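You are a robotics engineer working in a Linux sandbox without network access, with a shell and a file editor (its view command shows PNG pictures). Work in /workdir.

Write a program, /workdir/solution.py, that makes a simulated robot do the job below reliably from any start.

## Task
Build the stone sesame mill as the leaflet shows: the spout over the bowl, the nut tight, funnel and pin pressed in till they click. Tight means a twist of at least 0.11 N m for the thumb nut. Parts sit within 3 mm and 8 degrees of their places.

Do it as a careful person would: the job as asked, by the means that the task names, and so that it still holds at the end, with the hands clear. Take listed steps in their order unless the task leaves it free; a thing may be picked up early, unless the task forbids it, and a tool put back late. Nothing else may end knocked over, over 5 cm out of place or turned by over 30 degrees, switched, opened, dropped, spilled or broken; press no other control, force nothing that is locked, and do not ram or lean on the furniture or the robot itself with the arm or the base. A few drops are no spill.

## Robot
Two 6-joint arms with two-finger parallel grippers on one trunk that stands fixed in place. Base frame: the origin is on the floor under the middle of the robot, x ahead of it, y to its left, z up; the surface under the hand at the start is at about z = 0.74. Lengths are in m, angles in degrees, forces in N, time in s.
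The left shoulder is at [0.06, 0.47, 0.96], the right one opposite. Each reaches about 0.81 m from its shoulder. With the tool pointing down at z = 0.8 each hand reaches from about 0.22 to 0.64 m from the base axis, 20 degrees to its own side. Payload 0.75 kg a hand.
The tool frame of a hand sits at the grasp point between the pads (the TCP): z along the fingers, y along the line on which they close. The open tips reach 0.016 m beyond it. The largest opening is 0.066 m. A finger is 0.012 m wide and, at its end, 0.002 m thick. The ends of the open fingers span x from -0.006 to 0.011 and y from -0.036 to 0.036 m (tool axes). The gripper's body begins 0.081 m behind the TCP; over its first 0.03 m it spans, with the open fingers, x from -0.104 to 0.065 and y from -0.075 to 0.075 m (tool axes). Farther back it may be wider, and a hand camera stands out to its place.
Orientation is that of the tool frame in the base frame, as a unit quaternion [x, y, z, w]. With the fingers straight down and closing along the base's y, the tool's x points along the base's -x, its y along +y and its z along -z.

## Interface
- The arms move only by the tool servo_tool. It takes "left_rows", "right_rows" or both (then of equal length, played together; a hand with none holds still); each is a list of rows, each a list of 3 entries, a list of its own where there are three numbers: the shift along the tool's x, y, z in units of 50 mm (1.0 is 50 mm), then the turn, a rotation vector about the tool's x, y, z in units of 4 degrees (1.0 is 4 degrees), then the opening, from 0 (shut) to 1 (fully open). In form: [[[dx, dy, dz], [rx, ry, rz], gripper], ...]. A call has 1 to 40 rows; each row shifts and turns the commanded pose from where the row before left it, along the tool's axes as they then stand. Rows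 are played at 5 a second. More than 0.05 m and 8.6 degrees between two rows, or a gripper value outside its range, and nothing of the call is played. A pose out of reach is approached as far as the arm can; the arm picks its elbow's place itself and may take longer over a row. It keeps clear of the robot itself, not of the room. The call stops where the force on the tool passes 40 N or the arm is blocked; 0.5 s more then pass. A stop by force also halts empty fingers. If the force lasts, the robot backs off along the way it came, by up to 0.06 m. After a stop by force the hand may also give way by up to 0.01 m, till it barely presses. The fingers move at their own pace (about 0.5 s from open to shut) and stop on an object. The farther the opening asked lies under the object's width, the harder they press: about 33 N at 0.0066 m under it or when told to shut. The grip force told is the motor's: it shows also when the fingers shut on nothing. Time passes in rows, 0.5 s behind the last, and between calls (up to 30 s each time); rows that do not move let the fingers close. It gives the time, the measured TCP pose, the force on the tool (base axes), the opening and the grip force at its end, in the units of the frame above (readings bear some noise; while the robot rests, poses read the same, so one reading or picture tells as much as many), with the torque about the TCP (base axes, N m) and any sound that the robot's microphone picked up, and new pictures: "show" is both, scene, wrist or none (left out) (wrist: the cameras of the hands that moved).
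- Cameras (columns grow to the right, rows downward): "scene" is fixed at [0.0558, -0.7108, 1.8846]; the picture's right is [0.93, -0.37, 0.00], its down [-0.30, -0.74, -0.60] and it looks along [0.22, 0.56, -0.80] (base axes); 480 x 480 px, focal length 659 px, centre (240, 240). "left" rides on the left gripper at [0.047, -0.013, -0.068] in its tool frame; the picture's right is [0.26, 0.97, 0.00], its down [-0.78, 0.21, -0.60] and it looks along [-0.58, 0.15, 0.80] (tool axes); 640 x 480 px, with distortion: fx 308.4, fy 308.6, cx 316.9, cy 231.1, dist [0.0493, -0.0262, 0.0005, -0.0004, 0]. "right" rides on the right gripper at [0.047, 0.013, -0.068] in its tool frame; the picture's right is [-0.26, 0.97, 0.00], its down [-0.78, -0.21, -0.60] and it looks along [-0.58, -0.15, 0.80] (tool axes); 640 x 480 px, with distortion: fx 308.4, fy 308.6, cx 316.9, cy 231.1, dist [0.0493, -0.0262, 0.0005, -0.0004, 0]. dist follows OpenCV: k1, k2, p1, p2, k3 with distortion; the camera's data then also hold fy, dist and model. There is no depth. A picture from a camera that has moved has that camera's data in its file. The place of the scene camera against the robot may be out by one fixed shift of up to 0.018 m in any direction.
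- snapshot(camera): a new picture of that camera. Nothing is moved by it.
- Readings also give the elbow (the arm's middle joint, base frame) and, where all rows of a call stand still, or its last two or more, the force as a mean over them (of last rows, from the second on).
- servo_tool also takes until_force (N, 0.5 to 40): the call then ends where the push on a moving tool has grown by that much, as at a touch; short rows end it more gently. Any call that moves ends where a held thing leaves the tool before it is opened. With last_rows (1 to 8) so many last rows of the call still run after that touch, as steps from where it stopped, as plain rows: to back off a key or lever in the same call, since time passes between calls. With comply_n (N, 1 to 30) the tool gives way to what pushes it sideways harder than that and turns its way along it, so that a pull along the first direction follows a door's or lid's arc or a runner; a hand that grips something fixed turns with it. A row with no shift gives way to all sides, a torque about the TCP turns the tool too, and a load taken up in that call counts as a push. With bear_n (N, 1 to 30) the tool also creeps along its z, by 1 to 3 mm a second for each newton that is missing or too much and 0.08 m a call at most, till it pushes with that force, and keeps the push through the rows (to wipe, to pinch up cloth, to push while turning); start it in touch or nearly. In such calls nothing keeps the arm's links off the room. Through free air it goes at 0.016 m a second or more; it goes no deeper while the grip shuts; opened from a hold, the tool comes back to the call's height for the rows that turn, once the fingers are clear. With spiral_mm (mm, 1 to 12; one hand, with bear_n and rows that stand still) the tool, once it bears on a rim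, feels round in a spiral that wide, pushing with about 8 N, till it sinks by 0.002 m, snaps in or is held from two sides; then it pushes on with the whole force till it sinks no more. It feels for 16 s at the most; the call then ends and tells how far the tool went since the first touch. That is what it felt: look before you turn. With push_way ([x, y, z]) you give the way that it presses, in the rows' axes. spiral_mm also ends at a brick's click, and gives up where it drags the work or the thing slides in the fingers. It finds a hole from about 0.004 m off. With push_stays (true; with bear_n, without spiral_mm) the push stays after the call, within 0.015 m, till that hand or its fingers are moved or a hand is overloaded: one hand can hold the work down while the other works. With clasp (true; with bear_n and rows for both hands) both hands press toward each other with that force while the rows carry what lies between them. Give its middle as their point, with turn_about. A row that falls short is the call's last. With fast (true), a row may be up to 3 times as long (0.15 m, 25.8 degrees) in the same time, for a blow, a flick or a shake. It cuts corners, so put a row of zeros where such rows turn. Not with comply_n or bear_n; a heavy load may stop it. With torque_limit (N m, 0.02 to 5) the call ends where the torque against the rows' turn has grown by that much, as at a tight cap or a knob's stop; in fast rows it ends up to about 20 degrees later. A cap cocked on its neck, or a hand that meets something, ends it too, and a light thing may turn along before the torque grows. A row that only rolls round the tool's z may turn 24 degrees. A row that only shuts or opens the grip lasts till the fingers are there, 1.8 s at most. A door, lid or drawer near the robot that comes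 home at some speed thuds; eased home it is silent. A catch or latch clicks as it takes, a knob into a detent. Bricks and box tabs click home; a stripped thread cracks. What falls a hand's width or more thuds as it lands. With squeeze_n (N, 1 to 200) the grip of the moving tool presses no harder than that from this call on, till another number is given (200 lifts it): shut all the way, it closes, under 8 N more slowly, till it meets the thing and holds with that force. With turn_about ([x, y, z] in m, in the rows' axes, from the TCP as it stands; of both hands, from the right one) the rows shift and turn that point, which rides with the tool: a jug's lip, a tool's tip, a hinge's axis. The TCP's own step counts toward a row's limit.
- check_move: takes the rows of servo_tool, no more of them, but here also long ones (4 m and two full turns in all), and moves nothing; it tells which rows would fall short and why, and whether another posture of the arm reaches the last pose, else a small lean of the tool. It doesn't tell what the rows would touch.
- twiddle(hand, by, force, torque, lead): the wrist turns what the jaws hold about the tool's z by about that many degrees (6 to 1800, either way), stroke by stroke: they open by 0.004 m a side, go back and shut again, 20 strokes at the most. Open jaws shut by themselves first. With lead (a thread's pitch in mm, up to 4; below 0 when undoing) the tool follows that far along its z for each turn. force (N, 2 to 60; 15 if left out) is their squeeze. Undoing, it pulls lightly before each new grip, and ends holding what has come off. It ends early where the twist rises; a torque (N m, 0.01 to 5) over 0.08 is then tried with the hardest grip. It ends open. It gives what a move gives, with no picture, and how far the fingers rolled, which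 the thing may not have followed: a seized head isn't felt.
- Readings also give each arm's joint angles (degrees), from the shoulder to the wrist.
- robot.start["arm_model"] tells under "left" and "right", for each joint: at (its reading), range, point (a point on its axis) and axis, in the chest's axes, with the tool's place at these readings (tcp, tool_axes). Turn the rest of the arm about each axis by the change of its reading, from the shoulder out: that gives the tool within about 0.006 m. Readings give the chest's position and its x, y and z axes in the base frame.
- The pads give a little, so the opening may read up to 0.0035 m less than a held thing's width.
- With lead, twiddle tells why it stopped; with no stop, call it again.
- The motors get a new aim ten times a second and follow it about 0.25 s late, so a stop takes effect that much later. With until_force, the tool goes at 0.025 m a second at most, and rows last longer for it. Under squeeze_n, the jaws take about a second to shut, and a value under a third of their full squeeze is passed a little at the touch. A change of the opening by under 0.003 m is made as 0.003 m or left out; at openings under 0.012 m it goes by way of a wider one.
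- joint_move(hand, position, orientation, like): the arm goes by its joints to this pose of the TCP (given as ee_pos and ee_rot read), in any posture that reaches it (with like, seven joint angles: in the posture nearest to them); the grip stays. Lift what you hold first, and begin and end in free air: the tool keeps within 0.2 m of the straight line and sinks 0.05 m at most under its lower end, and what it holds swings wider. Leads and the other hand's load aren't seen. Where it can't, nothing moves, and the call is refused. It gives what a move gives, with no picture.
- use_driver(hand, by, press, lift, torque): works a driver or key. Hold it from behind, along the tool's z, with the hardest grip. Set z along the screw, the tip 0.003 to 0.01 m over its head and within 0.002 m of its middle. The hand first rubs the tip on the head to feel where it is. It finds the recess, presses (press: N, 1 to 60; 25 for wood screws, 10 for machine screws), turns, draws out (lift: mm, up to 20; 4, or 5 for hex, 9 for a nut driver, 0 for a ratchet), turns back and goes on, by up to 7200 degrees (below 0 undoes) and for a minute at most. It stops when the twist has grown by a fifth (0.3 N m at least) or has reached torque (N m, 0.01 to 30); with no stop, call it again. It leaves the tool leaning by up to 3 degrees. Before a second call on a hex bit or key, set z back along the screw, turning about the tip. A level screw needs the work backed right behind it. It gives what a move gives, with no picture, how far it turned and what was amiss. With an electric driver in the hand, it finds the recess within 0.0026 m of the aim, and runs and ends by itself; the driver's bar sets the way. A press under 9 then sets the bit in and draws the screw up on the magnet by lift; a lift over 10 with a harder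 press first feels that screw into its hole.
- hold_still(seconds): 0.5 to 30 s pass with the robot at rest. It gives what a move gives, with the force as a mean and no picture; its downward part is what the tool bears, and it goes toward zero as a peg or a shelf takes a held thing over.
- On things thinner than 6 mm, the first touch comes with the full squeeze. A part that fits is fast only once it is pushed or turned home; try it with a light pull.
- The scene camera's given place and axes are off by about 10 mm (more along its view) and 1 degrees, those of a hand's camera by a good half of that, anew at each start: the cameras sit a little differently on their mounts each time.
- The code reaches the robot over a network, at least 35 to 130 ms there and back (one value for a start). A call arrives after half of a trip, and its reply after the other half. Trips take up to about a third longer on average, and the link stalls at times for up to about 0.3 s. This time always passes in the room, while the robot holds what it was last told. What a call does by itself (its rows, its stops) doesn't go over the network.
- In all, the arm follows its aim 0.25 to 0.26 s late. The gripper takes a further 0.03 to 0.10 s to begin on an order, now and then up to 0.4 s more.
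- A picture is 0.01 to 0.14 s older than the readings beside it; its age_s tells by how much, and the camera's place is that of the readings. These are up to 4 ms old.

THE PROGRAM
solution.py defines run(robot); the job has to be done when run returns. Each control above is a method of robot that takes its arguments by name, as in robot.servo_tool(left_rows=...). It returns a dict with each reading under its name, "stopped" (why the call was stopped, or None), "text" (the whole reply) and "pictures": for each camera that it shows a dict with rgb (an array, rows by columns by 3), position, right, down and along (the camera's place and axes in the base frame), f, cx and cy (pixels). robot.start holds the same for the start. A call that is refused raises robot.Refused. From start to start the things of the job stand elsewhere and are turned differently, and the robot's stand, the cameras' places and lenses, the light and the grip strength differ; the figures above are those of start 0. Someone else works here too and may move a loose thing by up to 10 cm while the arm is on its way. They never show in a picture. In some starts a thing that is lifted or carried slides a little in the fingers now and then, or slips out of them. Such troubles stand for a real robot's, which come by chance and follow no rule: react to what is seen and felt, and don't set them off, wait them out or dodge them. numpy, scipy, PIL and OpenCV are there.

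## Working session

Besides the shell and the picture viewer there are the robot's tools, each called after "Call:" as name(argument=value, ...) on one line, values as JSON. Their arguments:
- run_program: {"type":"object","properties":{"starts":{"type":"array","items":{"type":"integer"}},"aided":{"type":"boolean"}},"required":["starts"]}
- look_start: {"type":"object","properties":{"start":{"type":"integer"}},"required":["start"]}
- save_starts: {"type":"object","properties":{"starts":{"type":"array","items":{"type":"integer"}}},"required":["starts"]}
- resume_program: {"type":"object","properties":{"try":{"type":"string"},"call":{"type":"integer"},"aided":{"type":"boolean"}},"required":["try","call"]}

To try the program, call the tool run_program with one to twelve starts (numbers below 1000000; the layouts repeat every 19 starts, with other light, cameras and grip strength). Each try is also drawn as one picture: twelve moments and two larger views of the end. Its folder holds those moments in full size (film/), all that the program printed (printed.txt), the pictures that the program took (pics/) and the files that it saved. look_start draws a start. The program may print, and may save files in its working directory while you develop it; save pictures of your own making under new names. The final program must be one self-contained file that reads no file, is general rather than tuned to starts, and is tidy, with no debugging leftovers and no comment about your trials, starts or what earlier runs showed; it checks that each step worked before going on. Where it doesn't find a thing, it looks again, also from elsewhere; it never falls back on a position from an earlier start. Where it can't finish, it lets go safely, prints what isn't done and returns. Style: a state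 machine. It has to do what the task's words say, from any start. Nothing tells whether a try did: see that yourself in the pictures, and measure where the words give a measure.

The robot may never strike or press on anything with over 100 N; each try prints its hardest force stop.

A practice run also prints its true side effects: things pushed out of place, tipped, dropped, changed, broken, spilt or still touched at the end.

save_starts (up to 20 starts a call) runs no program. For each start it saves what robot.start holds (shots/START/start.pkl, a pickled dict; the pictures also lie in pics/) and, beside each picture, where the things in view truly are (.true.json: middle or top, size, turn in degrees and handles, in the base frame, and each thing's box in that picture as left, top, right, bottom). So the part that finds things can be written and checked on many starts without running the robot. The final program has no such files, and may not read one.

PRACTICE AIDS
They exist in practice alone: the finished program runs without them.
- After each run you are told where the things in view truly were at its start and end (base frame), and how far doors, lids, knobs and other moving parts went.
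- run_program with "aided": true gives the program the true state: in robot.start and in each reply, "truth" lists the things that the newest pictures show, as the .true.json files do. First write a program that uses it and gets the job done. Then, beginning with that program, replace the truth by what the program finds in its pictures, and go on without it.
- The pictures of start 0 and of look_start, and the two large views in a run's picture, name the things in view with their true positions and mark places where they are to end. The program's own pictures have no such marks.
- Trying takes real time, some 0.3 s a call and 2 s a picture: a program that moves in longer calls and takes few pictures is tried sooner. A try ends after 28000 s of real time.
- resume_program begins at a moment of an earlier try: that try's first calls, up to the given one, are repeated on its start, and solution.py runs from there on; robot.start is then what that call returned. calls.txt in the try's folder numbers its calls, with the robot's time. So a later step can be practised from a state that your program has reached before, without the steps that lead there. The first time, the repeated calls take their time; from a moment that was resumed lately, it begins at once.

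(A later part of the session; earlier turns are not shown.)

```bash
cd /workdir; cat src/80_build.py
```

```text
# ---------------------------------------------------------------- the job

@dataclass(frozen=True)
class Seat:
    """Where a part belongs: on which thing and how far along that one's x and z. From `entry` above that place
    it slides on, and its opening catches within `play`; from `ready` above it, it needs no more carrying (all in mm)."""
    on: Kind
    x: float
    z: float
    entry: float
    play: float
    ready: float = 3.5


# In the leaflet's order. The base's x, and the runner's once it is on, point toward the bowl.
SEATS = {bowl: Seat(base, 110, 22, 4, 2.5), pan: Seat(base, 0, 66, 106, 3.5), bed: Seat(base, 0, 80, 92, 3.5),
         runner: Seat(base, 0, 104, 68, 3.2), collar: Seat(runner, 0, 42, 26, 3.0), nut: Seat(runner, 0, 54, 14, 1.8, 10.5),
         funnel: Seat(runner, -36, 16.3, 12, 1.8, 8.5), pin: Seat(runner, 36, 16.1, 13.5, 1.8, 10.5), grip: Seat(pin, 0, 16, 40, 2.2)}
THREAD_PITCH, TIGHT = 1.25 * MM, 0.11
PUSHES = (4, 8, 11, 14, 17, 20, 23, 26)
PATIENCE = 7
# Where to try in turn, in units of a seat's play: along the hand camera's line of sight and across it.
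PROBES = [(0, 0), (0, 0), (1, 0), (-1, 0), (0, 1), (0, -1), (2, 0), (-2, 0), (1, 1), (-1, -1), (1, -1), (-1, 1)]


class State(Enum):
    SURVEY = auto()
    FIND_MILL = auto()
    CHOOSE = auto()
    LOCATE = auto()
    PLAN = auto()
    AIM = auto()
    PICK = auto()
    CARRY = auto()
    ENTER = auto()
    LOWER = auto()
    PUSH = auto()
    PRESS = auto()
    RELEASE = auto()
    ALIGN = auto()
    TIGHTEN = auto()
    VERIFY = auto()
    RECOVER = auto()
    FINISH = auto()


class Builder(Worker):
    """The state machine. Each state is the method of its name and returns the next state."""

    def __init__(self, robot):
        super().__init__(robot)
        self.robot, self.built, self.mill_moved = robot, [], False
        self.kind, self.move, self.arm = None, None, self.arms[0]
        self.alignments, self.after_aligning = 0, State.VERIFY
        self.clicks_before, self.tight, self.complaint = 0, False, ""

    def run(self, state=State.SURVEY):
        while state is not None:
            plog(state.name, self.kind.name if self.kind else '', 'n', self.robot.n, 't %.0f' % (time.time() - T0))  # DEV
            checkpoint(self, state)  # DEV
            try:
                state = getattr(self, state.name.lower())()
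            except (Trouble, self.robot.Refused) as trouble:
                plog('TROUBLE', trouble)  # DEV
                self.troubles[self.kind] += 1
                self.complaint = str(trouble)
                self.mill_moved |= state in (State.ALIGN, State.TIGHTEN, State.PRESS, State.VERIFY)
                state = None if state is State.FINISH else State.RECOVER

    # ---- helpers

    def clicked(self):
        """Whether a click was heard since the part was brought to its seat."""
        return sum(arm.clicks for arm in self.arms) > self.clicks_before

    def seat(self, kind):
        seat = SEATS[kind]
        return self.scene.poses[seat.on] @ upright([seat.x * MM, 0, seat.z * MM])

    def turned_by(self, kind):
        """How far a part is turned about the vertical from the way it belongs."""
        return wrapped(bearing(self.seat(kind).R.T @ self.scene.poses[kind].R[:, 0]), kind.period)

    def askew(self, slack):
        """Whether the runner needs turning, and a hand can do that."""
        turned = abs(self.turned_by(runner)) > slack + 0.15 * self.alignments
        return turned and self.alignments < 14 and self.planner.stroke(runner) is not None

    def shift_mill(self, kind, pose):
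        """Puts one piece of the mill at a pose in the scene, and with it the rest. The runner turns by itself."""
        poses = self.scene.poses
        change, shift = pose @ poses[kind].inverse(), pose.p - poses[kind].p
        for piece in [base] + self.built:
            rides = kind is base or (kind is runner and piece in (funnel, pin, grip))
            poses[piece] = change @ poses[piece] if rides else poses[piece].moved(shift)
        poses[kind] = pose

    def find_base(self, views):
        """Finds the base in pictures of the whole table; returns close ones of it."""
        self.scene.poses.setdefault(base, upright([0, 0, 0]))
        poses = Finder(views, {}).find(base, self.scene.table)
        if not poses:
            raise Trouble("the base isn't found")
        self.shift_mill(base, poses[0])
        spindle = poses[0].place([0, 0, 0.11])
        return [view for arm in self.arms[::-1] for view in self.look(arm, spindle, 0.19, [(-35, 15), (0, 32), (35, 15)])]

    def watch_mill(self):
        """Makes sure that the idle hand's camera still shows the base in its place."""
        fit = self.refit(base, [self.partner(self.arm).snapshot()], freedom(3, 1, 0.2, 2))
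        self.mill_moved = not convincing(fit) or np.linalg.norm(fit.pose.p - self.scene.poses[base].p) > 6 * MM
        if self.mill_moved:
            raise Trouble("the base isn't where it was")

    def holding(self):
        return self.move is not None and self.move.held is not None and self.move.arm.width > 4 * MM

    def check_hold(self):
        """Measures how the part lies in the fingers, where it may have slid or swivelled."""
        move, arm, taken = self.move, self.move.arm, self.move.taken
        if not self.holding():
            raise Trouble(f"the {self.kind.name} has left the fingers")
        view = arm.snapshot()

        def fit_from(guess, slide, tip, searches):
            spread = np.diag(np.r_[np.array([slide, 0.8, slide]) * MM, np.radians([0.8, tip, 0.8])])
            return fit_shape(self.kind.shape, guess, [(view, arm.camera_mount())], np.c_[spread, np.r_[0, 0, 0, 0.04 * guess.axis]], (), searches)

        fit, slid = fit_from(taken, 0.8, 1.5, 1), fit_from(taken, 4, 9, 2)
        plog('   in hand sup %.2f/%.2f' % (fit.support, slid.support), (taken.p * 1e3).round(1), 'moved', ((fit.pose.p - taken.p) * 1e3).round(1), turn_of(fit.pose.R @ taken.R.T).round(1), 'wide', ((slid.pose.p - taken.p) * 1e3).round(1), turn_of(slid.pose.R @ taken.R.T).round(1), 'w %.1f' % (arm.width * 1e3))  # DEV
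        if not convincing(slid, 0.2):
            swivels = [taken.turned(about_y(angle), np.array([PAD_MIDDLE, 0, 0.012])) for angle in range(-75, 76, 15)]
            slid = max([slid] + [fit_from(guess, 4, 9, 2) for guess in swivels], key=lambda fit: fit.support)
            plog('   swivelled sup %.2f' % slid.support, ((slid.pose.p - taken.p) * 1e3).round(1), turn_of(slid.pose.R @ taken.R.T).round(1))  # DEV
        if slid.support > fit.support + 0.08 and convincing(slid, 0.08):
            move.taken, fit = slid.pose, slid
        KEEP.append((self.kind, view.tool @ fit.pose, [view]))  # DEV
        move.held = fit.pose
        if angle_between(fit.pose.axis, taken.axis) > 12 or (move.to_seat and not convincing(fit, 0.06)):
            raise Trouble(f"the {self.kind.name} has slid in the fingers")

    def height(self):
        """How far the held part is above its goal."""
        return ((self.move.arm.pose @ self.move.held).p - self.move.goal.p)[2]

    def above(self, height):
        """The tool pose that holds the part so far above its goal."""
        way = self.move.goal.axis if self.move.to_seat else UP
        return self.move.goal.moved(height * way) @ self.move.held.inverse()

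    def wiggle(self, height):
        """Rocks the part about its axis and round a small circle while leading it down to a height."""
        phases = np.linspace(0, 2 * np.pi, 25)
        sways = [upright(about_z(np.degrees(3 * phase)) @ [1.5 * MM * np.sin(phase / 2), 0, height], 4 * np.sin(2 * phase))
                 for phase in phases]
        self.move.arm.follow([self.move.arm.joints_for(self.move.goal @ sway @ self.move.held.inverse()) for sway in sways])

    def reach_for(self, kind, arm, grasp, hold):
        """Brings the open fingers to a part where it sits on the mill. The loose pin shows less well than the runner."""
        pose, self.arm, arm.opening = self.scene.poses[kind], arm, hold.opening
        self.travel(arm, arm.joints_for((pose @ grasp).moved(0.04 * UP)))
        seen = runner if kind is pin else kind
        fit = self.refit(seen, [arm.snapshot()], freedom(1, 1.5, 0.1, 0.1), 2)
        if not convincing(fit):
            raise Trouble(f"the {seen.name} isn't where it was")
        self.scene.poses[kind] = pose.moved(fit.pose.p - self.scene.poses[seen].p)
        arm.come_down(self.scene.poses[kind] @ grasp, (1.2 if hold.plunge else 1.8) * MM)

    def push_down(self, tool, depth):
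        """Pushes down from a tool pose harder and harder, till there is a click or the tool has sunk by a depth."""
        arm = self.arm
        for push in PUSHES:
            sunk = (tool.p - arm.pose.p)[2]
            if self.clicked() or sunk > depth or np.hypot(*arm.lag[:2]) > 5.5 * MM or arm.reply[arm.side + "_force"][2] > 31:
                return
            sways = [about_z(phase) @ [1.5 * MM, 0, 0] for phase in range(0, 360, 45) if push > 16] + [np.zeros(3)]
            arm.follow([arm.joints_for(tool.moved(sway - max(sunk, 0) * UP)) for sway in sways], push=push, rest=2)
            st(arm, 'push %d sunk %.1f' % (push, sunk * 1e3))  # DEV

    def let_go(self, rise=0.04):
        self.arm.load = 0.0
        if not self.arm.opening:
            self.arm.grip(self.arm.width + 0.0123)
        self.arm.glide(self.arm.pose.moved(rise * UP), rest=0)

    def securing(self):
        """The state that follows once the part is on its seat."""
        if self.kind is nut and not self.tight:
            return State.TIGHTEN
        return State.PRESS if self.kind in PRESSES and not self.clicked() else State.VERIFY

    def fit_on_seat(self, views, heights):
        """Fits the part at these heights over its seat. The pin may lean there while it is loose."""
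        kind, seat = self.kind, self.seat(self.kind)
        leans = [np.eye(3)] + [turn(about_z(heading) @ [11, 0, 0]) for heading in range(0, 360, 60) if kind is pin]
        starts = [seat.moved(height * UP).turned(lean, seat.p + (height + 2 * MM) * UP) for height in heights for lean in leans]
        fit = max((fit_shape(kind.shape, start, in_room(views), freedom(1.5, 3, 3 if kind is pin else 2, 2), self.others(kind, seat))
                   for start in starts), key=lambda fit: fit.support)
        plog('   on seat sup %.2f' % fit.support, ((fit.pose.p - seat.p) * 1e3).round(1), 'tilt %.1f' % angle_between(fit.pose.axis, UP))  # DEV
        KEEP.append((kind, fit.pose, views))  # DEV
        return fit

    def inspect_seat(self):
        """The part's pose if it is on its seat or has got stuck above it, else None."""
        kind, seat, entry = self.kind, self.seat(self.kind), SEATS[self.kind].entry * MM
        views = self.close_ups = self.look_at(self.arm, kind, seat.moved(0.3 * entry * UP), 20)
        fit = self.fit_on_seat(views, np.arange(0, entry, 6 * MM))
        if not convincing(fit, self.doubt(kind)):
            return None
        return oriented(kind, fit.pose, in_room(views), self.others(kind, seat)) if kind.period else squared(kind, fit.pose)

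    def put_aside(self):
        """Changes the move so that it ends where the part was taken, or on free ground."""
        origin = self.scene.poses[self.kind]
        places = itertools.chain([origin] * int(self.scene.hover(self.kind, origin) < 5 * MM), self.planner.stopovers(self.kind))
        move = next(filter(None, (self.planner.leaving(self.kind, self.move, place) for place in places)), None)
        self.move = replace(move or replace(self.move, goal=origin), to_seat=False)
        return State.CARRY

    # ---- states

    def survey(self):
        """Calibrates the arms from pictures of the table and finds the things on it."""
        scene, views = self.scene, self.overview()
        calibrate(self.arms, views, 10)
        miss, _ = calibrate(self.arms, views, 0.7)
        if miss > 0.6:
            raise Trouble("the pictures don't agree with each other")
        for arm in self.arms:
            arm.cast = colour_cast([view for view in views if view.arm is arm])
        scene.map_table(Mosaic(views, TABLE_TOP, CELL))
        close = self.find_base(views)
        _, marks = calibrate(self.arms, views + close, 0.7)
        self.shift_mill(base, self.refit(base, close, freedom(2, 2, 0.3, 1), 2).pose)
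        scene.map_clutter(marks)
        dumpviews('survey.pkl', self.arms, views + close, points=marks)  # DEV
        finder = Finder(views, {})
        for kind in FIXED[1:] + LOOSE:
            finder.boards = scene.boards
            for pose in finder.find(kind, scene.room_for(kind))[:1]:
                scene.poses[kind] = squared(kind, pose)
            plog('   find', kind.name, finder.log, TRUTH.get(TN.get(kind), {}).get('centre'))  # DEV
        return State.CHOOSE

    def find_mill(self):
        close = self.find_base(self.overview())
        fit = self.refit(base, close, freedom(2, 1, 0.2, 1), 2)
        if not convincing(fit):
            raise Trouble("the base isn't found")
        self.shift_mill(base, fit.pose)
        self.mill_moved = False
        return State.CHOOSE

    def choose(self):
        self.kind, self.move = next((kind for kind in SEATS if kind not in self.built), None), None
        if self.kind is None or self.troubles[self.kind] > PATIENCE:
            return State.FINISH
        return State.FIND_MILL if self.mill_moved else State.LOCATE

    def locate(self):
        """Finds out just how the part lies, wherever it has got to."""
        kind, last, seat, pose = self.kind, self.scene.poses.get(self.kind), self.seat(self.kind), None
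        if last is not None and np.hypot(*(last.p - seat.p)[:2]) < 0.02:
            pose = self.inspect_seat()
            if pose is not None and kind is not bowl and (pose.p - seat.p)[2] < SEATS[kind].ready * MM:
                self.scene.poses[kind] = pose
                return self.securing()
        pose = pose or self.search(kind, self.move and self.move.arm)
        if pose is None:
            self.scene.poses[kind], self.mill_moved = seat, True
            raise Trouble(f"the {kind.name} isn't found")
        self.scene.poses[kind] = pose
        return State.PLAN

    def plan(self):
        """Chooses arm and grasp. An arm grasps best what it has seen itself."""
        self.planner.whim = 0.1 * self.troubles[self.kind]
        again, self.move = self.move is not None, self.planner.move(self.kind, self.seat(self.kind))
        if self.move is None:
            raise Trouble(f"no grasp takes the {self.kind.name} to its place")
        plog('   move %.1f' % self.move.worth, self.move.arm.side, self.move.to_seat, 'lean %.0f' % angle_between(self.move.grasp.axis, -UP), (self.move.grasp.p * 1e3).round(1))  # DEV
        self.arm = self.move.arm
        if self.close_ups[0].arm is not self.arm and not again:
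            return State.LOCATE
        return State.AIM if self.move.to_seat else State.PICK

    def aim(self):
        """Measures the seat with the camera of the hand that will bring the part."""
        kind, move, carrier = self.kind, self.move, SEATS[self.kind].on
        spin = self.seat(kind).inverse() @ move.goal
        views = self.look_at(move.arm, *((kind, move.goal) if kind is bowl else (carrier, self.scene.poses[carrier])), 18)
        fit = self.refit(carrier, views, freedom(2, 1, 1.5 if carrier is pin else 0.2, 4 if carrier is runner else 1), 2)
        if not convincing(fit):
            self.mill_moved = True
            raise Trouble(f"the {carrier.name} isn't where it was")
        self.shift_mill(carrier, fit.pose)
        move.goal = self.seat(kind) @ spin
        plog('   runner turned by %.1f' % self.turned_by(runner)) if carrier is runner else None  # DEV
        if kind in PRESSES and not self.troubles[kind] and self.askew(2.3):
            self.after_aligning = State.PLAN
            return State.ALIGN
        return State.PICK

    def pick(self):
        kind, move, hold = self.kind, self.move, HOLDS[self.kind]
        arm, pose = move.arm, self.scene.poses[kind]
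        rise, arm.opening = self.planner.rise(kind, pose), hold.opening
        self.travel(arm, arm.joints_for((pose @ move.grasp).moved((rise + 0.012) * UP)))
        self.watch_mill()
        arm.glide((pose @ move.grasp).moved(0.032 * UP))
        arm.learn(0.55)
        view = arm.snapshot()
        fit = self.refit(kind, [view], freedom(1.5, 0.7, 0.5, 1))
        if not convincing(fit, 0.7 * self.doubt(kind)) or np.linalg.norm(fit.pose.p - pose.p) > 4 * MM:
            raise Trouble(f"the {kind.name} isn't where it was")
        views = [view] + [seen for seen in self.close_ups if seen.arm is arm and np.linalg.norm(fit.pose.p - pose.p) < 2 * MM]
        tool = self.refit(kind, views, freedom(1.5, 0.7, 0.5, 2)).pose @ move.grasp
        arm.come_down(tool, 1.8 * MM)
        view = arm.snapshot()
        taken = view.tool.inverse() @ self.refit(kind, [view] + views, freedom(1.5, 0.7, 0.5, 2)).pose
        arm.grip(0.0, hold.squeeze)
        st(arm, 'shut')  # DEV
        if not max(hold.width - 8 * MM, 4 * MM) < arm.width < hold.width + 4 * MM:
            raise Trouble(f"the fingers missed the {kind.name}")
        move.held = move.taken = taken.moved([0, -taken.place(move.grasp.p * UP)[1], 0])
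        arm.load = hold.weight
        arm.glide(tool.moved(rise * UP), rest=2)
        self.check_hold()
        return State.CARRY

    def carry(self):
        """Brings the part over its goal."""
        kind, arm = self.kind, self.move.arm
        rise = self.planner.rise(kind, self.move.goal) + 0.008
        self.travel(arm, arm.joints_for(self.above(rise)), kind, self.move.held)
        st(arm, 'over')  # DEV
        self.check_hold()
        if not self.move.to_seat:
            return State.LOWER
        self.watch_mill()
        return State.ENTER

    def enter(self):
        """Feels for the seat's opening, a little to one side after another, till the part slides on."""
        kind, move, arm = self.kind, self.move, self.move.arm
        entry, play, goal = SEATS[kind].entry * MM, SEATS[kind].play * MM, move.goal
        self.clicks_before = sum(arm.clicks for arm in self.arms)
        sight = about_z(bearing(goal.p - (arm.pose @ arm.camera_mount()).p))
        for along, across in PROBES:
            move.goal = goal.moved(sight @ [along * play, across * play, 0])
            arm.come_down(self.above(entry + 5 * MM), 0.7 * play)
            arm.glide(self.above(max(entry - 8 * MM, -3 * MM)), step=0.003, push=1.5)
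            st(arm, 'probe %d %d h %.1f' % (along, across, self.height() * 1e3))  # DEV
            if kind is bowl or self.height() < entry - 3.8 * MM:
                return State.RELEASE if kind is nut else State.LOWER
            arm.glide(self.above(entry + 0.03))
            self.check_hold()
        move.goal = goal
        raise Trouble(f"the {kind.name} doesn't go on")

    def lower(self):
        """Leads the part down till it rests, rocking it where it catches."""
        arm, stuck = self.move.arm, 0
        ready = (SEATS[self.kind].ready if self.move.to_seat else Seat.ready) * MM
        while self.height() > (ready - 0.5 * MM if stuck else 1 * MM) and stuck < 3:
            before = self.height()
            if stuck and self.move.to_seat:
                self.wiggle(max(before - 0.016, ready - 0.0115))
            else:
                arm.glide(self.above(max(before - 0.022, ready - 0.0085)), step=0.004)
            stuck = stuck + 1 if before - self.height() < 2 * MM else 0
            st(arm, 'h %.1f stuck %d' % (self.height() * 1e3, stuck))  # DEV
        return State.PUSH if self.kind is pin and self.move.to_seat else State.RELEASE

    def push(self):
        """Let go, the pin would stand loose; so it is pushed home at once, as far as the fingers hold on it."""
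        self.push_down(self.above(self.height()), self.height() + 2 * MM)
        st(self.arm, 'pushed h %.1f' % (self.height() * 1e3))  # DEV
        self.check_hold()  # DEV
        return State.RELEASE

    def release(self):
        kind, move, arm = self.kind, self.move, self.move.arm
        place = Pose(self.seat(kind).p, move.goal.R) if move.to_seat else move.goal
        self.scene.poses[kind] = place.moved(max(self.height(), 0) * UP)
        arm.load = 0.0
        arm.relax(self.above(self.height() - 1 * MM))
        st(arm, 'eased')  # DEV
        move.held = None
        self.let_go(self.planner.rise(kind, move.goal))
        return self.securing() if move.to_seat else State.CHOOSE

    def align(self):
        """Turns the runner by its boss toward where the hole for the pin faces the bowl."""
        self.alignments += 1
        pose, (arm, run) = self.scene.poses[runner], self.planner.stroke(runner)
        span = max(10 * (len(run.p) - 1), 5)
        angle = np.clip(self.turned_by(runner), -span, span)
        grasp = run[round((span - angle) / 20)]
        self.reach_for(runner, arm, grasp, HOLDS[runner])
        arm.grip(0.0, 20)
        arc = [self.scene.poses[runner] @ upright([0, 0, 0], -part) for part in np.linspace(0, angle, int(abs(angle) / 5) + 2)]
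        arm.follow([arm.joints_for(step @ grasp) for step in arc], twist=-0.1 * np.sign(angle), rest=2)
        st(arm, 'aligned by %.1f' % angle)  # DEV
        self.scene.poses[runner] = pose
        self.shift_mill(runner, Pose(pose.p, arc[-1].R))
        self.let_go()
        return self.after_aligning

    def press(self):
        """Sets a stiff arm on the part, holds it upright and pushes till it clicks."""
        kind, hold = self.kind, PRESSES[self.kind]
        band = hold.spots[0][0] * MM * UP * (kind is pin)
        self.scene.poses[kind] = Pose(self.scene.poses[kind].place(band) - band, self.seat(kind).R)
        arm, grasp = self.planner.pressing(kind)
        plog('   pressing', arm.side, 'lean %.0f' % angle_between(grasp.axis, -UP), arm.joints_for(self.scene.poses[self.kind] @ grasp).round(0))  # DEV
        self.reach_for(kind, arm, grasp, hold)
        tool = self.scene.poses[kind] @ grasp
        if hold.squeeze:
            arm.grip(0.0, hold.squeeze)
            if arm.width < 0.5 * hold.width:
                raise Trouble(f"the fingers missed the {kind.name}")
            fit = self.fit_on_seat([arm.snapshot()], [7 * MM])
            if convincing(fit, SMALL_DOUBT):
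                tool = arm.pose.turned(swing(fit.pose.axis, UP), fit.pose.place(4 * MM * UP))
        tool = tool.moved(-hold.plunge * UP)
        arm.glide(tool, step=0.002)
        self.push_down(tool, 0.012)
        arm.relax(arm.pose)
        self.let_go()
        if not self.clicked():
            raise Trouble(f"the {kind.name} doesn't click")
        return State.VERIFY

    def tighten(self):
        """Runs the nut down stroke by stroke till it has twice borne well over the twist asked for.

        The twist is what the hand reads beyond its friction at the same point of a free stroke; the first is made with
        open fingers. They slip on the nut before the mill turns along, so their squeeze is raised only as far as needed.
        """
        arm, run = self.planner.stroke(nut) or (None, None)
        if arm is None:
            raise Trouble("no hand can turn the thumb nut")
        self.reach_for(nut, arm, run[0], HOLDS[nut])
        plog('   stroke', arm.side, len(run.p))  # DEV
        pose, floor, step = self.scene.poses[nut], self.seat(nut).p[2], THREAD_PITCH / len(HEADINGS)
        friction, stalls, squeeze, due = defaultdict(list), [0.0, 0.0], 0.0, pose.p[2] + 1.5 * MM
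        while squeeze < 50:
            height, postures, stalled = min(pose.p[2], due) - floor, list(arm.joints_for(pose @ run)), False
            twists = []  # DEV
            for reached in range(2, len(postures), 2):
                arm.follow(postures[reached - 1:reached + 1], push=1.5)
                reading = arm.reply[arm.side + "_moment"][2]
                friction[reached] += [reading] * int(not squeeze or height > 3 * MM)
                twist = reading - np.median(friction[reached])
                twists.append(round(float(twist), 2))  # DEV
                if twist > 0.08 and height <= 3 * MM:
                    stalls, stalled = sorted(stalls + [twist]), True
                    break
            st(arm, 'stroke h %.2f %s squeeze %.0f grip %s yaw %s' % (height * 1e3, twists, squeeze, arm.reply[arm.side + '_finger_force'], TRUTH.get('thumb nut', {}).get('yaw')))  # DEV
            self.tight = stalls[-2] > (1.6 if squeeze < 28 else 1.15) * TIGHT
            if self.tight:
                self.let_go()
                return State.VERIFY
            sunk = step * reached * (squeeze and not stalled)
            pose, due = pose.moved(-sunk * UP * (pose.p[2] > floor)), due - max(sunk, step * len(postures) / 2)
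            arm.grip(HOLDS[nut].opening)
            arm.follow(list(arm.joints_for(pose @ run))[reached::-1], rest=2)
            arm.learn(0.4)
            self.scene.poses[nut] = pose
            seen = self.refit(nut, [arm.snapshot()], freedom(0.6, 1.2, 0.1, 0.1))
            if not convincing(seen):
                raise Trouble("the thumb nut isn't on the spindle")
            pose = pose.moved(0.4 * (seen.pose.p - pose.p) * UP)
            squeeze = 8 if height > 5.5 * MM else max(11, squeeze * (1.17 if stalled or height < 1 * MM else 1))
            arm.grip(0.0, squeeze)
        raise Trouble("the thumb nut doesn't come tight")

    def verify(self):
        """Looks whether the part sits in its place. The runner's turn is told by its marks, later by the pin."""
        kind, poses, seat = self.kind, self.scene.poses, self.seat(self.kind)
        poses[kind] = Pose(seat.p, poses[kind].R) if kind is runner else seat
        views = self.look_at(self.arm, kind, seat, 25)
        if kind in (bowl, pin):
            self.shift_mill(SEATS[kind].on, self.refit(SEATS[kind].on, views, freedom(1.5, 1.5, 0.2, 0.5)).pose)
            poses[kind] = seat = self.seat(kind)
        fit = self.refit(kind, views, freedom(2.5 if kind is pin else 1.5, 3, 3 if kind in (bowl, grip) else 1.5, 3), 2)
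        truth_rel(self, [kind, runner] if kind in (nut, funnel, pin, grip) else [kind])  # DEV
        if not convincing(fit):
            raise Trouble(f"the {kind.name} isn't seen in its place")
        if kind is pin:
            self.shift_mill(runner, upright(poses[runner].p, bearing(middle_of(pin, fit.pose) - poses[runner].p)))
            poses[kind] = seat = self.seat(kind)
        shift, tilt = np.linalg.norm(fit.pose.p - seat.p), angle_between(fit.pose.axis, seat.axis)
        if shift > (2.9 if kind is bowl else 3.6) * MM or tilt > (2.2 if kind is bowl else 7):
            raise Trouble(f"the {kind.name} isn't in its place")
        if kind is runner:
            seen = oriented(kind, fit.pose, in_room(views), self.others(kind, seat))
            poses[kind] = seat @ upright([0, 0, 0], bearing(seat.R.T @ seen.R[:, 0]))
        plog('   turned by %.1f' % self.turned_by(runner)) if kind in (runner, pin) else None  # DEV
        if kind in (runner, pin) and self.askew(1.6 if kind is runner else 2.5):
            self.after_aligning = State.VERIFY
            return State.ALIGN
        self.built.append(kind)
        return State.CHOOSE

    def recover(self):
        """Gets the hand clear after a trouble, putting down what it holds, and takes the step up again."""
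        kind, move, arm = self.kind, self.move, self.arm
        if kind is None or self.troubles[kind] > PATIENCE + 4:
            return State.FINISH if self.troubles[kind] > PATIENCE else State.SURVEY
        if self.holding():
            arm.glide(arm.pose.moved(self.planner.rise(kind, arm.pose @ move.held) * UP))
            return self.put_aside()
        if move is not None and move.held is not None:
            lost, move.held = arm.pose @ move.held, None
            self.scene.poses[kind] = lost.moved(-self.scene.hover(kind, lost) * UP)
        if not arm.opening or self.scene.clearance(arm.tool_at([arm.q]), hand_cloud(arm.width))[0] < 0.015:
            self.let_go()
        return State.CHOOSE

    def finish(self):
        """Sets down whatever is still held, gets the hands clear and tells what is left undone."""
        missing = [kind.name for kind in SEATS if kind not in self.built]
        if runner in self.built and abs(self.turned_by(runner)) > 6:
            missing.append("turning the runner stone's hole for the pin toward the bowl")
        if missing:
            print(f"Not done: {', '.join(missing)}. The last trouble: {self.complaint}.")
        if self.holding():
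            drop = self.scene.hover(self.kind, self.arm.pose @ self.move.held)
            with suppress(Stopped):
                self.arm.glide(self.arm.pose.moved(-drop * UP), until_force=15)
            self.let_go()
        for arm in self.arms:
            self.park(arm)
        truth_rel(self, list(SEATS))  # DEV
```

Call:
run_program(starts=[50,51,52,53,54,55,56,57,58,59,60,62], aided=true)

```text
start 50: the program ran to its end; ended at 2001 s after 1016 calls; force stops 1, the hardest at 40 N; side effects: none; picture: runs/033_start50/film.png
truly, at the start (base frame, m): mill base middle [0.477, 0.052, 0.826], turned -89.0 degrees; sesame bowl middle [0.324, 0.019, 0.757], turned -104.0 degrees; catch pan middle [0.4, 0.365, 0.756], turned -100.0 degrees; furrowed millstone middle [0.586, 0.396, 0.766], turned -45.0 degrees; runner stone middle [0.514, 0.271, 0.769], turned -100.0 degrees; brass collar middle [0.358, -0.391, 0.746], turned -106.0 degrees; wooden grip middle [0.456, -0.288, 0.771], turned 35.0 degrees; thumb nut middle [0.299, -0.094, 0.748], turned -122.0 degrees; copper funnel middle [0.607, -0.231, 0.756], turned -96.0 degrees; handle pin middle [0.418, -0.154, 0.756], turned 119.0 degrees; mill fittings board middle [0.455, -0.215, 0.751], turned -90.0 degrees; millstone board middle [0.45, 0.345, 0.744], turned -100.0 degrees; sesame mill leaflet middle [0.746, 0.062, 0.873], turned -83.0 degrees
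truly, at the end (base frame, m): mill base middle [0.477, 0.052, 0.826], turned -89.0 degrees; sesame bowl middle [0.48, -0.022, 0.779], turned -75.0 degrees; catch pan middle [0.476, 0.074, 0.814], turned -89.0 degrees; furrowed millstone middle [0.476, 0.088, 0.838], turned 2.0 degrees; runner stone middle [0.476, 0.087, 0.865], turned -94.0 degrees; brass collar middle [0.476, 0.087, 0.892], turned 32.0 degrees; wooden grip middle [0.456, -0.288, 0.771], turned 35.0 degrees; thumb nut middle [0.476, 0.087, 0.907], turned -149.0 degrees; copper funnel middle [0.479, 0.123, 0.882], turned -169.0 degrees; handle pin middle [0.473, 0.052, 0.89], turned -147.0 degrees; millstone board middle [0.45, 0.345, 0.744], turned -100.0 degrees; mill fittings board middle [0.455, -0.215, 0.751], turned -90.0 degrees
Not done: handle pin, wooden grip. The last trouble: no grasp takes the handle pin to its place.

start 51: the program ran to its end; ended at 1273 s after 647 calls; force stops 0; side effects: none; picture: runs/033_start51/film.png
truly, at the start (base frame, m): mill base middle [0.498, 0.057, 0.826], turned -86.0 degrees; sesame bowl middle [0.385, -0.387, 0.757], turned -101.0 degrees; catch pan middle [0.453, 0.376, 0.756], turned -95.0 degrees; furrowed millstone middle [0.645, 0.425, 0.766], turned 119.0 degrees; runner stone middle [0.574, 0.291, 0.769], turned -95.0 degrees; brass collar middle [0.544, -0.096, 0.754], turned 79.0 degrees; wooden grip middle [0.494, -0.294, 0.771], turned -158.0 degrees; thumb nut middle [0.478, -0.406, 0.748], turned 147.0 degrees; copper funnel middle [0.426, -0.238, 0.76], turned -156.0 degrees; handle pin middle [0.494, -0.181, 0.756], turned -57.0 degrees; mill fittings board middle [0.505, -0.215, 0.751], turned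 -90.0 degrees; millstone board middle [0.504, 0.36, 0.744], turned -95.0 degrees; sesame mill leaflet middle [0.804, 0.024, 0.873], turned -100.0 degrees
truly, at the end (base frame, m): mill base middle [0.497, 0.057, 0.826], turned -86.0 degrees; sesame bowl middle [0.501, -0.019, 0.779], turned 32.0 degrees; catch pan middle [0.496, 0.078, 0.814], turned -86.0 degrees; furrowed millstone middle [0.495, 0.092, 0.838], turned 93.0 degrees; runner stone middle [0.495, 0.092, 0.865], turned -86.0 degrees; brass collar middle [0.495, 0.092, 0.892], turned 56.0 degrees; wooden grip middle [0.494, -0.294, 0.771], turned -158.0 degrees; thumb nut middle [0.495, 0.092, 0.907], turned 148.0 degrees; copper funnel middle [0.425, -0.238, 0.76], turned -156.0 degrees; handle pin middle [0.498, -0.179, 0.756], turned 20.0 degrees; millstone board middle [0.504, 0.36, 0.744], turned -95.0 degrees; blue tea bowl middle [0.473, -0.638, 0.763], turned -90.0 degrees; mill fittings board middle [0.505, -0.215, 0.751], turned -90.0 degrees
Not done: funnel, handle pin, wooden grip. The last trouble: no grasp takes the funnel to its place.

start 52: the program ran to its end; ended at 998 s after 484 calls; force stops 0; side effects: none; picture: runs/033_start52/film.png
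truly, at the start (base frame, m): mill base middle [0.441, 0.077, 0.826], turned -168.0 degrees; sesame bowl middle [0.326, -0.329, 0.765], turned -43.0 degrees; catch pan middle [0.386, 0.355, 0.756], turned -89.0 degrees; furrowed millstone middle [0.57, 0.417, 0.766], turned -80.0 degrees; runner stone middle [0.515, 0.284, 0.769], turned -89.0 degrees; brass collar middle [0.29, -0.14, 0.75], turned 51.0 degrees; wooden grip middle [0.487, -0.292, 0.771], turned 35.0 degrees; thumb nut middle [0.431, -0.13, 0.756], turned -155.0 degrees; copper funnel middle [0.468, -0.408, 0.752], turned -46.0 degrees; handle pin middle [0.463, -0.191, 0.756], turned 53.0 degrees; millstone board middle [0.438, 0.345, 0.744], turned -89.0 degrees; mill fittings board middle [0.437, -0.222, 0.751], turned -88.0 degrees
truly, at the end (base frame, m): mill base middle [0.37, 0.036, 0.826], turned -174.0 degrees; sesame bowl middle [0.326, -0.329, 0.765], turned -43.0 degrees; catch pan middle [0.386, 0.355, 0.756], turned -89.0 degrees; furrowed millstone middle [0.57, 0.417, 0.766], turned -80.0 degrees; runner stone middle [0.515, 0.284, 0.769], turned -89.0 degrees; brass collar middle [0.29, -0.14, 0.75], turned 51.0 degrees; wooden grip middle [0.487, -0.292, 0.771], turned 35.0 degrees; thumb nut middle [0.431, -0.13, 0.756], turned -155.0 degrees; copper funnel middle [0.468, -0.408, 0.752], turned -46.0 degrees; handle pin middle [0.463, -0.191, 0.756], turned 53.0 degrees; millstone board middle [0.438, 0.345, 0.744], turned -89.0 degrees; mill fittings board middle [0.437, -0.222, 0.751], turned -88.0 degrees
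Not done: bowl, catch pan, furrowed stone, runner stone, brass collar, thumb nut, funnel, handle pin, wooden grip. The last trouble: the base isn't where it was.

start 53: the program ran to its end; ended at 2333 s after 1124 calls; force stops 0; side effects: none; picture: runs/033_start53/film.png
truly, at the start (base frame, m): mill base middle [0.496, -0.047, 0.826], turned -89.0 degrees; sesame bowl middle [0.408, -0.533, 0.757], turned -129.0 degrees; catch pan middle [0.359, 0.211, 0.756], turned 102.0 degrees; furrowed millstone middle [0.45, 0.431, 0.764], turned 128.0 degrees; runner stone middle [0.536, 0.283, 0.769], turned -87.0 degrees; brass collar middle [0.326, -0.314, 0.754], turned 50.0 degrees; wooden grip middle [0.424, -0.395, 0.771], turned -164.0 degrees; thumb nut middle [0.561, -0.197, 0.756], turned -101.0 degrees; copper funnel middle [0.573, -0.369, 0.76], turned -87.0 degrees; handle pin middle [0.473, -0.357, 0.756], turned -152.0 degrees; millstone board middle [0.434, 0.279, 0.744], turned -85.0 degrees; mill fittings board middle [0.455, -0.315, 0.751], turned -90.0 degrees; sesame mill leaflet middle [0.773, -0.031, 0.873], turned -92.0 degrees
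truly, at the end (base frame, m): mill base middle [0.496, -0.047, 0.826], turned -89.0 degrees; sesame bowl middle [0.497, -0.121, 0.779], turned -123.0 degrees; catch pan middle [0.481, -0.012, 0.814], turned -179.0 degrees; furrowed millstone middle [0.495, -0.012, 0.838], turned 178.0 degrees; runner stone middle [0.495, -0.012, 0.865], turned -90.0 degrees; brass collar middle [0.495, -0.011, 0.892], turned -176.0 degrees; wooden grip middle [0.424, -0.395, 0.771], turned -164.0 degrees; thumb nut middle [0.561, -0.197, 0.756], turned -101.0 degrees; copper funnel middle [0.573, -0.369, 0.76], turned -87.0 degrees; handle pin middle [0.474, -0.358, 0.756], turned -100.0 degrees; millstone board middle [0.434, 0.278, 0.744], turned -85.0 degrees; mill fittings board middle [0.455, -0.315, 0.751], turned -90.0 degrees
Not done: thumb nut, funnel, handle pin, wooden grip. The last trouble: the thumb nut isn't found.

start 54: the program ran to its end; ended at 1087 s after 564 calls; force stops 0; side effects: none; picture: runs/033_start54/film.png
truly, at the start (base frame, m): mill base middle [0.456, 0.057, 0.826], turned -91.0 degrees; sesame bowl middle [0.385, -0.414, 0.757], turned -145.0 degrees; catch pan middle [0.399, 0.395, 0.756], turned -94.0 degrees; furrowed millstone middle [0.571, 0.496, 0.766], turned -54.0 degrees; runner stone middle [0.54, 0.299, 0.769], turned -14.0 degrees; brass collar middle [0.56, -0.348, 0.751], turned 174.0 degrees; wooden grip middle [0.485, -0.297, 0.771], turned -90.0 degrees; thumb nut middle [0.612, -0.04, 0.748], turned -116.0 degrees; copper funnel middle [0.625, 0.031, 0.752], turned -107.0 degrees; handle pin middle [0.42, -0.27, 0.756], turned 117.0 degrees; mill fittings board middle [0.455, -0.215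, 0.751], turned -90.0 degrees; millstone board middle [0.45, 0.38, 0.744], turned -94.0 degrees
truly, at the end (base frame, m): mill base middle [0.456, 0.057, 0.826], turned -91.0 degrees; sesame bowl middle [0.455, -0.017, 0.779], turned -10.0 degrees; catch pan middle [0.457, 0.078, 0.814], turned -91.0 degrees; furrowed millstone middle [0.457, 0.092, 0.838], turned -90.0 degrees; runner stone middle [0.456, 0.092, 0.865], turned -90.0 degrees; brass collar middle [0.456, 0.092, 0.892], turned -48.0 degrees; wooden grip middle [0.485, -0.297, 0.771], turned -90.0 degrees; thumb nut middle [0.456, 0.092, 0.907], turned -121.0 degrees; copper funnel middle [0.625, 0.031, 0.752], turned -107.0 degrees; handle pin middle [0.416, -0.272, 0.756], turned -166.0 degrees; millstone board middle [0.45, 0.38, 0.744], turned -94.0 degrees; blue tea bowl middle [0.423, -0.638, 0.763], turned -90.0 degrees; mill fittings board middle [0.455, -0.215, 0.751], turned -90.0 degrees
Not done: funnel, handle pin, wooden grip. The last trouble: no grasp takes the funnel to its place.

start 55: the program ran to its end; ended at 1117 s after 559 calls; force stops 0; side effects: none; picture: runs/033_start55/film.png
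truly, at the start (base frame, m): mill base middle [0.449, 0.056, 0.826], turned 169.0 degrees; sesame bowl middle [0.571, -0.169, 0.765], turned -138.0 degrees; catch pan middle [0.352, 0.382, 0.756], turned -93.0 degrees; furrowed millstone middle [0.59, 0.437, 0.765], turned 102.0 degrees; runner stone middle [0.547, 0.305, 0.769], turned 87.0 degrees; brass collar middle [0.56, -0.346, 0.752], turned 69.0 degrees; wooden grip middle [0.466, -0.308, 0.771], turned 126.0 degrees; thumb nut middle [0.325, -0.38, 0.748], turned 171.0 degrees; copper funnel middle [0.5, -0.401, 0.752], turned -158.0 degrees; handle pin middle [0.457, -0.21, 0.756], turned -78.0 degrees; mill fittings board middle [0.455, -0.215, 0.751], turned -90.0 degrees; millstone board middle [0.447, 0.384, 0.744], turned -89.0 degrees
truly, at the end (base frame, m): mill base middle [0.449, 0.056, 0.826], turned 169.0 degrees; sesame bowl middle [0.375, 0.069, 0.779], turned -79.0 degrees; catch pan middle [0.47, 0.052, 0.814], turned 169.0 degrees; furrowed millstone middle [0.483, 0.049, 0.838], turned 83.0 degrees; runner stone middle [0.483, 0.05, 0.865], turned 170.0 degrees; brass collar middle [0.483, 0.049, 0.892], turned -167.0 degrees; wooden grip middle [0.466, -0.308, 0.771], turned 126.0 degrees; thumb nut middle [0.483, 0.049, 0.907], turned -61.0 degrees; copper funnel middle [0.5, -0.401, 0.752], turned -158.0 degrees; handle pin middle [0.461, -0.209, 0.756], turned -1.0 degrees; millstone board middle [0.447, 0.384, 0.744], turned -89.0 degrees; mill fittings board middle [0.455, -0.215, 0.751], turned -90.0 degrees
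Not done: funnel, handle pin, wooden grip. The last trouble: no grasp takes the funnel to its place.

start 56: the program ran to its end; ended at 858 s after 429 calls; force stops 0; side effects: none; picture: runs/033_start56/film.png
truly, at the start (base frame, m): mill base middle [0.506, -0.049, 0.826], turned -85.0 degrees; sesame bowl middle [0.358, -0.041, 0.757], turned 140.0 degrees; catch pan middle [0.393, 0.271, 0.756], turned -86.0 degrees; furrowed millstone middle [0.584, 0.382, 0.765], turned -88.0 degrees; runner stone middle [0.556, 0.208, 0.769], turned -1.0 degrees; brass collar middle [0.349, -0.517, 0.746], turned 124.0 degrees; wooden grip middle [0.485, -0.397, 0.771], turned -90.0 degrees; thumb nut middle [0.505, -0.223, 0.756], turned -157.0 degrees; copper funnel middle [0.529, -0.476, 0.752], turned -87.0 degrees; handle pin middle [0.491, -0.354, 0.756], turned -169.0 degrees; millstone board middle [0.446, 0.263, 0.744], turned -86.0 degrees; mill fittings board middle [0.455, -0.315, 0.751], turned -90.0 degrees
truly, at the end (base frame, m): mill base middle [0.567, -0.036, 0.826], turned -84.0 degrees; sesame bowl middle [0.358, -0.041, 0.757], turned 140.0 degrees; catch pan middle [0.393, 0.271, 0.756], turned -86.0 degrees; furrowed millstone middle [0.584, 0.382, 0.765], turned -88.0 degrees; runner stone middle [0.556, 0.208, 0.769], turned -1.0 degrees; brass collar middle [0.349, -0.517, 0.746], turned 124.0 degrees; wooden grip middle [0.485, -0.397, 0.771], turned -90.0 degrees; thumb nut middle [0.505, -0.223, 0.756], turned -157.0 degrees; copper funnel middle [0.529, -0.476, 0.752], turned -87.0 degrees; handle pin middle [0.491, -0.354, 0.756], turned -169.0 degrees; mill fittings board middle [0.455, -0.315,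 0.751], turned -90.0 degrees; millstone board middle [0.446, 0.263, 0.744], turned -86.0 degrees
Not done: bowl, catch pan, furrowed stone, runner stone, brass collar, thumb nut, funnel, handle pin, wooden grip. The last trouble: the base isn't found.

start 57: the program ran to its end; ended at 1352 s after 763 calls; force stops 0; side effects: none; picture: runs/033_start57/film.png
truly, at the start (base frame, m): mill base middle [0.434, 0.054, 0.826], turned 173.0 degrees; sesame bowl middle [0.37, -0.089, 0.765], turned 14.0 degrees; catch pan middle [0.354, 0.315, 0.756], turned -83.0 degrees; furrowed millstone middle [0.513, 0.457, 0.765], turned -128.0 degrees; runner stone middle [0.54, 0.243, 0.769], turned 79.0 degrees; brass collar middle [0.296, -0.296, 0.754], turned 95.0 degrees; wooden grip middle [0.439, -0.284, 0.771], turned -93.0 degrees; thumb nut middle [0.466, -0.376, 0.748], turned 66.0 degrees; copper funnel middle [0.613, -0.073, 0.752], turned -142.0 degrees; handle pin middle [0.461, -0.153, 0.756], turned 61.0 degrees; mill fittings board middle [0.414, -0.2, 0.751], turned -93.0 degrees; millstone board middle [0.436, 0.315, 0.744], turned -89.0 degrees
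truly, at the end (base frame, m): mill base middle [0.434, 0.055, 0.826], turned 173.0 degrees; sesame bowl middle [0.358, 0.062, 0.779], turned 141.0 degrees; catch pan middle [0.454, 0.052, 0.814], turned 173.0 degrees; furrowed millstone middle [0.468, 0.05, 0.838], turned -94.0 degrees; runner stone middle [0.468, 0.05, 0.865], turned 172.0 degrees; brass collar middle [0.468, 0.05, 0.892], turned 55.0 degrees; wooden grip middle [0.433, 0.055, 0.899], turned -155.0 degrees; thumb nut middle [0.468, 0.05, 0.907], turned 151.0 degrees; copper funnel middle [0.504, 0.046, 0.882], turned 106.0 degrees; handle pin middle [0.433, 0.055, 0.888], turned -156.0 degrees; millstone board middle [0.436, 0.315, 0.744], turned -89.0 degrees; mill fittings board middle [0.414, -0.2, 0.751], turned -93.0 degrees

start 58: the program ran to its end; ended at 2398 s after 1192 calls; force stops 0; side effects: none; picture: runs/033_start58/film.png
truly, at the start (base frame, m): mill base middle [0.512, -0.094, 0.826], turned -96.0 degrees; sesame bowl middle [0.583, -0.271, 0.765], turned 120.0 degrees; catch pan middle [0.413, 0.204, 0.756], turned 107.0 degrees; furrowed millstone middle [0.615, 0.358, 0.765], turned -82.0 degrees; runner stone middle [0.566, 0.158, 0.769], turned -86.0 degrees; brass collar middle [0.521, -0.591, 0.746], turned -111.0 degrees; wooden grip middle [0.489, -0.429, 0.771], turned 10.0 degrees; thumb nut middle [0.399, -0.543, 0.748], turned 174.0 degrees; copper funnel middle [0.499, -0.276, 0.76], turned 89.0 degrees; handle pin middle [0.535, -0.377, 0.776], turned -90.0 degrees; millstone board middle [0.486, 0.214, 0.744], turned -86.0 degrees; mill fittings board middle [0.505, -0.365, 0.751], turned -90.0 degrees
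truly, at the end (base frame, m): mill base middle [0.512, -0.094, 0.826], turned -96.0 degrees; sesame bowl middle [0.504, -0.168, 0.779], turned -50.0 degrees; catch pan middle [0.514, -0.072, 0.814], turned -96.0 degrees; furrowed millstone middle [0.516, -0.059, 0.838], turned 174.0 degrees; runner stone middle [0.516, -0.059, 0.865], turned -96.0 degrees; brass collar middle [0.516, -0.059, 0.892], turned 13.0 degrees; wooden grip middle [0.489, -0.429, 0.771], turned 10.0 degrees; thumb nut middle [0.516, -0.059, 0.907], turned 148.0 degrees; copper funnel middle [0.52, -0.023, 0.882], turned -172.0 degrees; handle pin middle [0.534, -0.365, 0.779], turned -55.0 degrees; mill fittings board middle [0.505, -0.365, 0.751], turned -90.0 degrees; millstone board middle [0.486, 0.214, 0.744], turned -86.0 degrees
Not done: handle pin, wooden grip. The last trouble: the fingers missed the handle pin.

start 59: the program ran to its end; ended at 2558 s after 1438 calls; force stops 2, the hardest at 40 N; side effects: none; picture: runs/033_start59/film.png
truly, at the start (base frame, m): mill base middle [0.523, 0.019, 0.826], turned -94.0 degrees; sesame bowl middle [0.388, 0.13, 0.757], turned -83.0 degrees; catch pan middle [0.439, 0.331, 0.756], turned -91.0 degrees; furrowed millstone middle [0.609, 0.409, 0.766], turned -156.0 degrees; runner stone middle [0.566, 0.256, 0.769], turned -91.0 degrees; brass collar middle [0.365, -0.326, 0.754], turned -173.0 degrees; wooden grip middle [0.465, -0.35, 0.771], turned -155.0 degrees; thumb nut middle [0.348, 0.015, 0.748], turned -62.0 degrees; copper funnel middle [0.577, -0.16, 0.76], turned 136.0 degrees; handle pin middle [0.477, -0.297, 0.756], turned -136.0 degrees; millstone board middle [0.491, 0.319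, 0.744], turned -91.0 degrees; mill fittings board middle [0.496, -0.274, 0.751], turned -89.0 degrees
truly, at the end (base frame, m): mill base middle [0.523, 0.019, 0.826], turned -94.0 degrees; sesame bowl middle [0.518, -0.055, 0.779], turned -130.0 degrees; catch pan middle [0.524, 0.04, 0.814], turned -95.0 degrees; furrowed millstone middle [0.525, 0.054, 0.838], turned 84.0 degrees; runner stone middle [0.525, 0.053, 0.865], turned -102.0 degrees; brass collar middle [0.525, 0.053, 0.892], turned -62.0 degrees; wooden grip middle [0.518, 0.019, 0.899], turned 102.0 degrees; thumb nut middle [0.525, 0.054, 0.907], turned -115.0 degrees; copper funnel middle [0.533, 0.089, 0.882], turned -11.0 degrees; handle pin middle [0.518, 0.019, 0.888], turned 180.0 degrees; millstone board middle [0.491, 0.319, 0.744], turned -91.0 degrees; mill fittings board middle [0.496, -0.274, 0.751], turned -89.0 degrees

start 60: the program ran to its end; ended at 1190 s after 628 calls; force stops 11, the hardest at 62 N; side effects: none; picture: runs/033_start60/film.png
truly, at the start (base frame, m): mill base middle [0.42, 0.008, 0.826], turned -89.0 degrees; sesame bowl middle [0.26, 0.041, 0.757], turned -34.0 degrees; catch pan middle [0.324, 0.344, 0.756], turned -91.0 degrees; furrowed millstone middle [0.533, 0.382, 0.764], turned -166.0 degrees; runner stone middle [0.491, 0.231, 0.769], turned 93.0 degrees; brass collar middle [0.484, -0.178, 0.754], turned 14.0 degrees; wooden grip middle [0.454, -0.367, 0.771], turned 6.0 degrees; thumb nut middle [0.272, -0.042, 0.748], turned 12.0 degrees; copper funnel middle [0.27, -0.095, 0.752], turned 47.0 degrees; handle pin middle [0.379, -0.287, 0.756], turned -43.0 degrees; millstone board middle [0.376, 0.332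, 0.744], turned -91.0 degrees; mill fittings board middle [0.405, -0.265, 0.751], turned -90.0 degrees; sesame mill leaflet middle [0.693, 0.035, 0.873], turned -96.0 degrees
truly, at the end (base frame, m): mill base middle [0.42, 0.008, 0.826], turned -89.0 degrees; sesame bowl middle [0.421, -0.067, 0.779], turned 46.0 degrees; catch pan middle [0.421, 0.029, 0.814], turned -88.0 degrees; furrowed millstone middle [0.42, 0.043, 0.838], turned 88.0 degrees; runner stone middle [0.42, 0.043, 0.865], turned -88.0 degrees; brass collar middle [0.42, 0.043, 0.892], turned 103.0 degrees; wooden grip middle [0.439, -0.362, 0.771], turned -21.0 degrees; thumb nut middle [0.42, 0.043, 0.907], turned 34.0 degrees; copper funnel middle [0.419, 0.079, 0.882], turned -170.0 degrees; handle pin middle [0.389, -0.291, 0.756], turned 48.0 degrees; millstone board middle [0.376, 0.332, 0.744], turned -91.0 degrees; mill fittings board middle [0.406, -0.265, 0.751], turned -90.0 degrees; blue tea bowl middle [0.373, -0.688, 0.763], turned -90.0 degrees
Not done: handle pin, wooden grip. The last trouble: the right arm was stopped: stopped in row 5 (right hand): the force on the tool passed its limit at 62 N (the readings are from after the stop); the commanded pose is now the measured one.

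start 62: the program ran to its end; ended at 1236 s after 663 calls; force stops 0; side effects: none; picture: runs/033_start62/film.png
truly, at the start (base frame, m): mill base middle [0.499, 0.062, 0.826], turned -113.0 degrees; sesame bowl middle [0.607, -0.211, 0.761], turned -47.0 degrees; catch pan middle [0.398, 0.376, 0.756], turned -77.0 degrees; furrowed millstone middle [0.535, 0.548, 0.764], turned -127.0 degrees; runner stone middle [0.54, 0.333, 0.769], turned -77.0 degrees; brass collar middle [0.315, -0.103, 0.752], turned 95.0 degrees; wooden grip middle [0.43, -0.311, 0.771], turned -170.0 degrees; thumb nut middle [0.425, -0.374, 0.748], turned 68.0 degrees; copper funnel middle [0.296, -0.018, 0.752], turned 118.0 degrees; handle pin middle [0.434, -0.162, 0.756], turned -130.0 degrees; millstone board middle [0.452, 0.377, 0.744], turned -77.0 degrees; mill fittings board middle [0.455, -0.215, 0.751], turned -90.0 degrees; sesame mill leaflet middle [0.782, 0.104, 0.873], turned -88.0 degrees
truly, at the end (base frame, m): mill base middle [0.499, 0.062, 0.826], turned -113.0 degrees; sesame bowl middle [0.469, -0.007, 0.779], turned -37.0 degrees; catch pan middle [0.507, 0.081, 0.814], turned -113.0 degrees; furrowed millstone middle [0.513, 0.094, 0.838], turned -110.0 degrees; runner stone middle [0.512, 0.094, 0.865], turned -112.0 degrees; brass collar middle [0.512, 0.094, 0.892], turned 164.0 degrees; wooden grip middle [0.499, 0.061, 0.899], turned 169.0 degrees; thumb nut middle [0.513, 0.094, 0.907], turned 35.0 degrees; copper funnel middle [0.526, 0.128, 0.882], turned 0.0 degrees; handle pin middle [0.498, 0.061, 0.888], turned -120.0 degrees; millstone board middle [0.452, 0.376, 0.744], turned -77.0 degrees; blue tea bowl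 middle [0.423, -0.638, 0.763], turned -90.0 degrees; mill fittings board middle [0.455, -0.215, 0.751], turned -90.0 degrees
```

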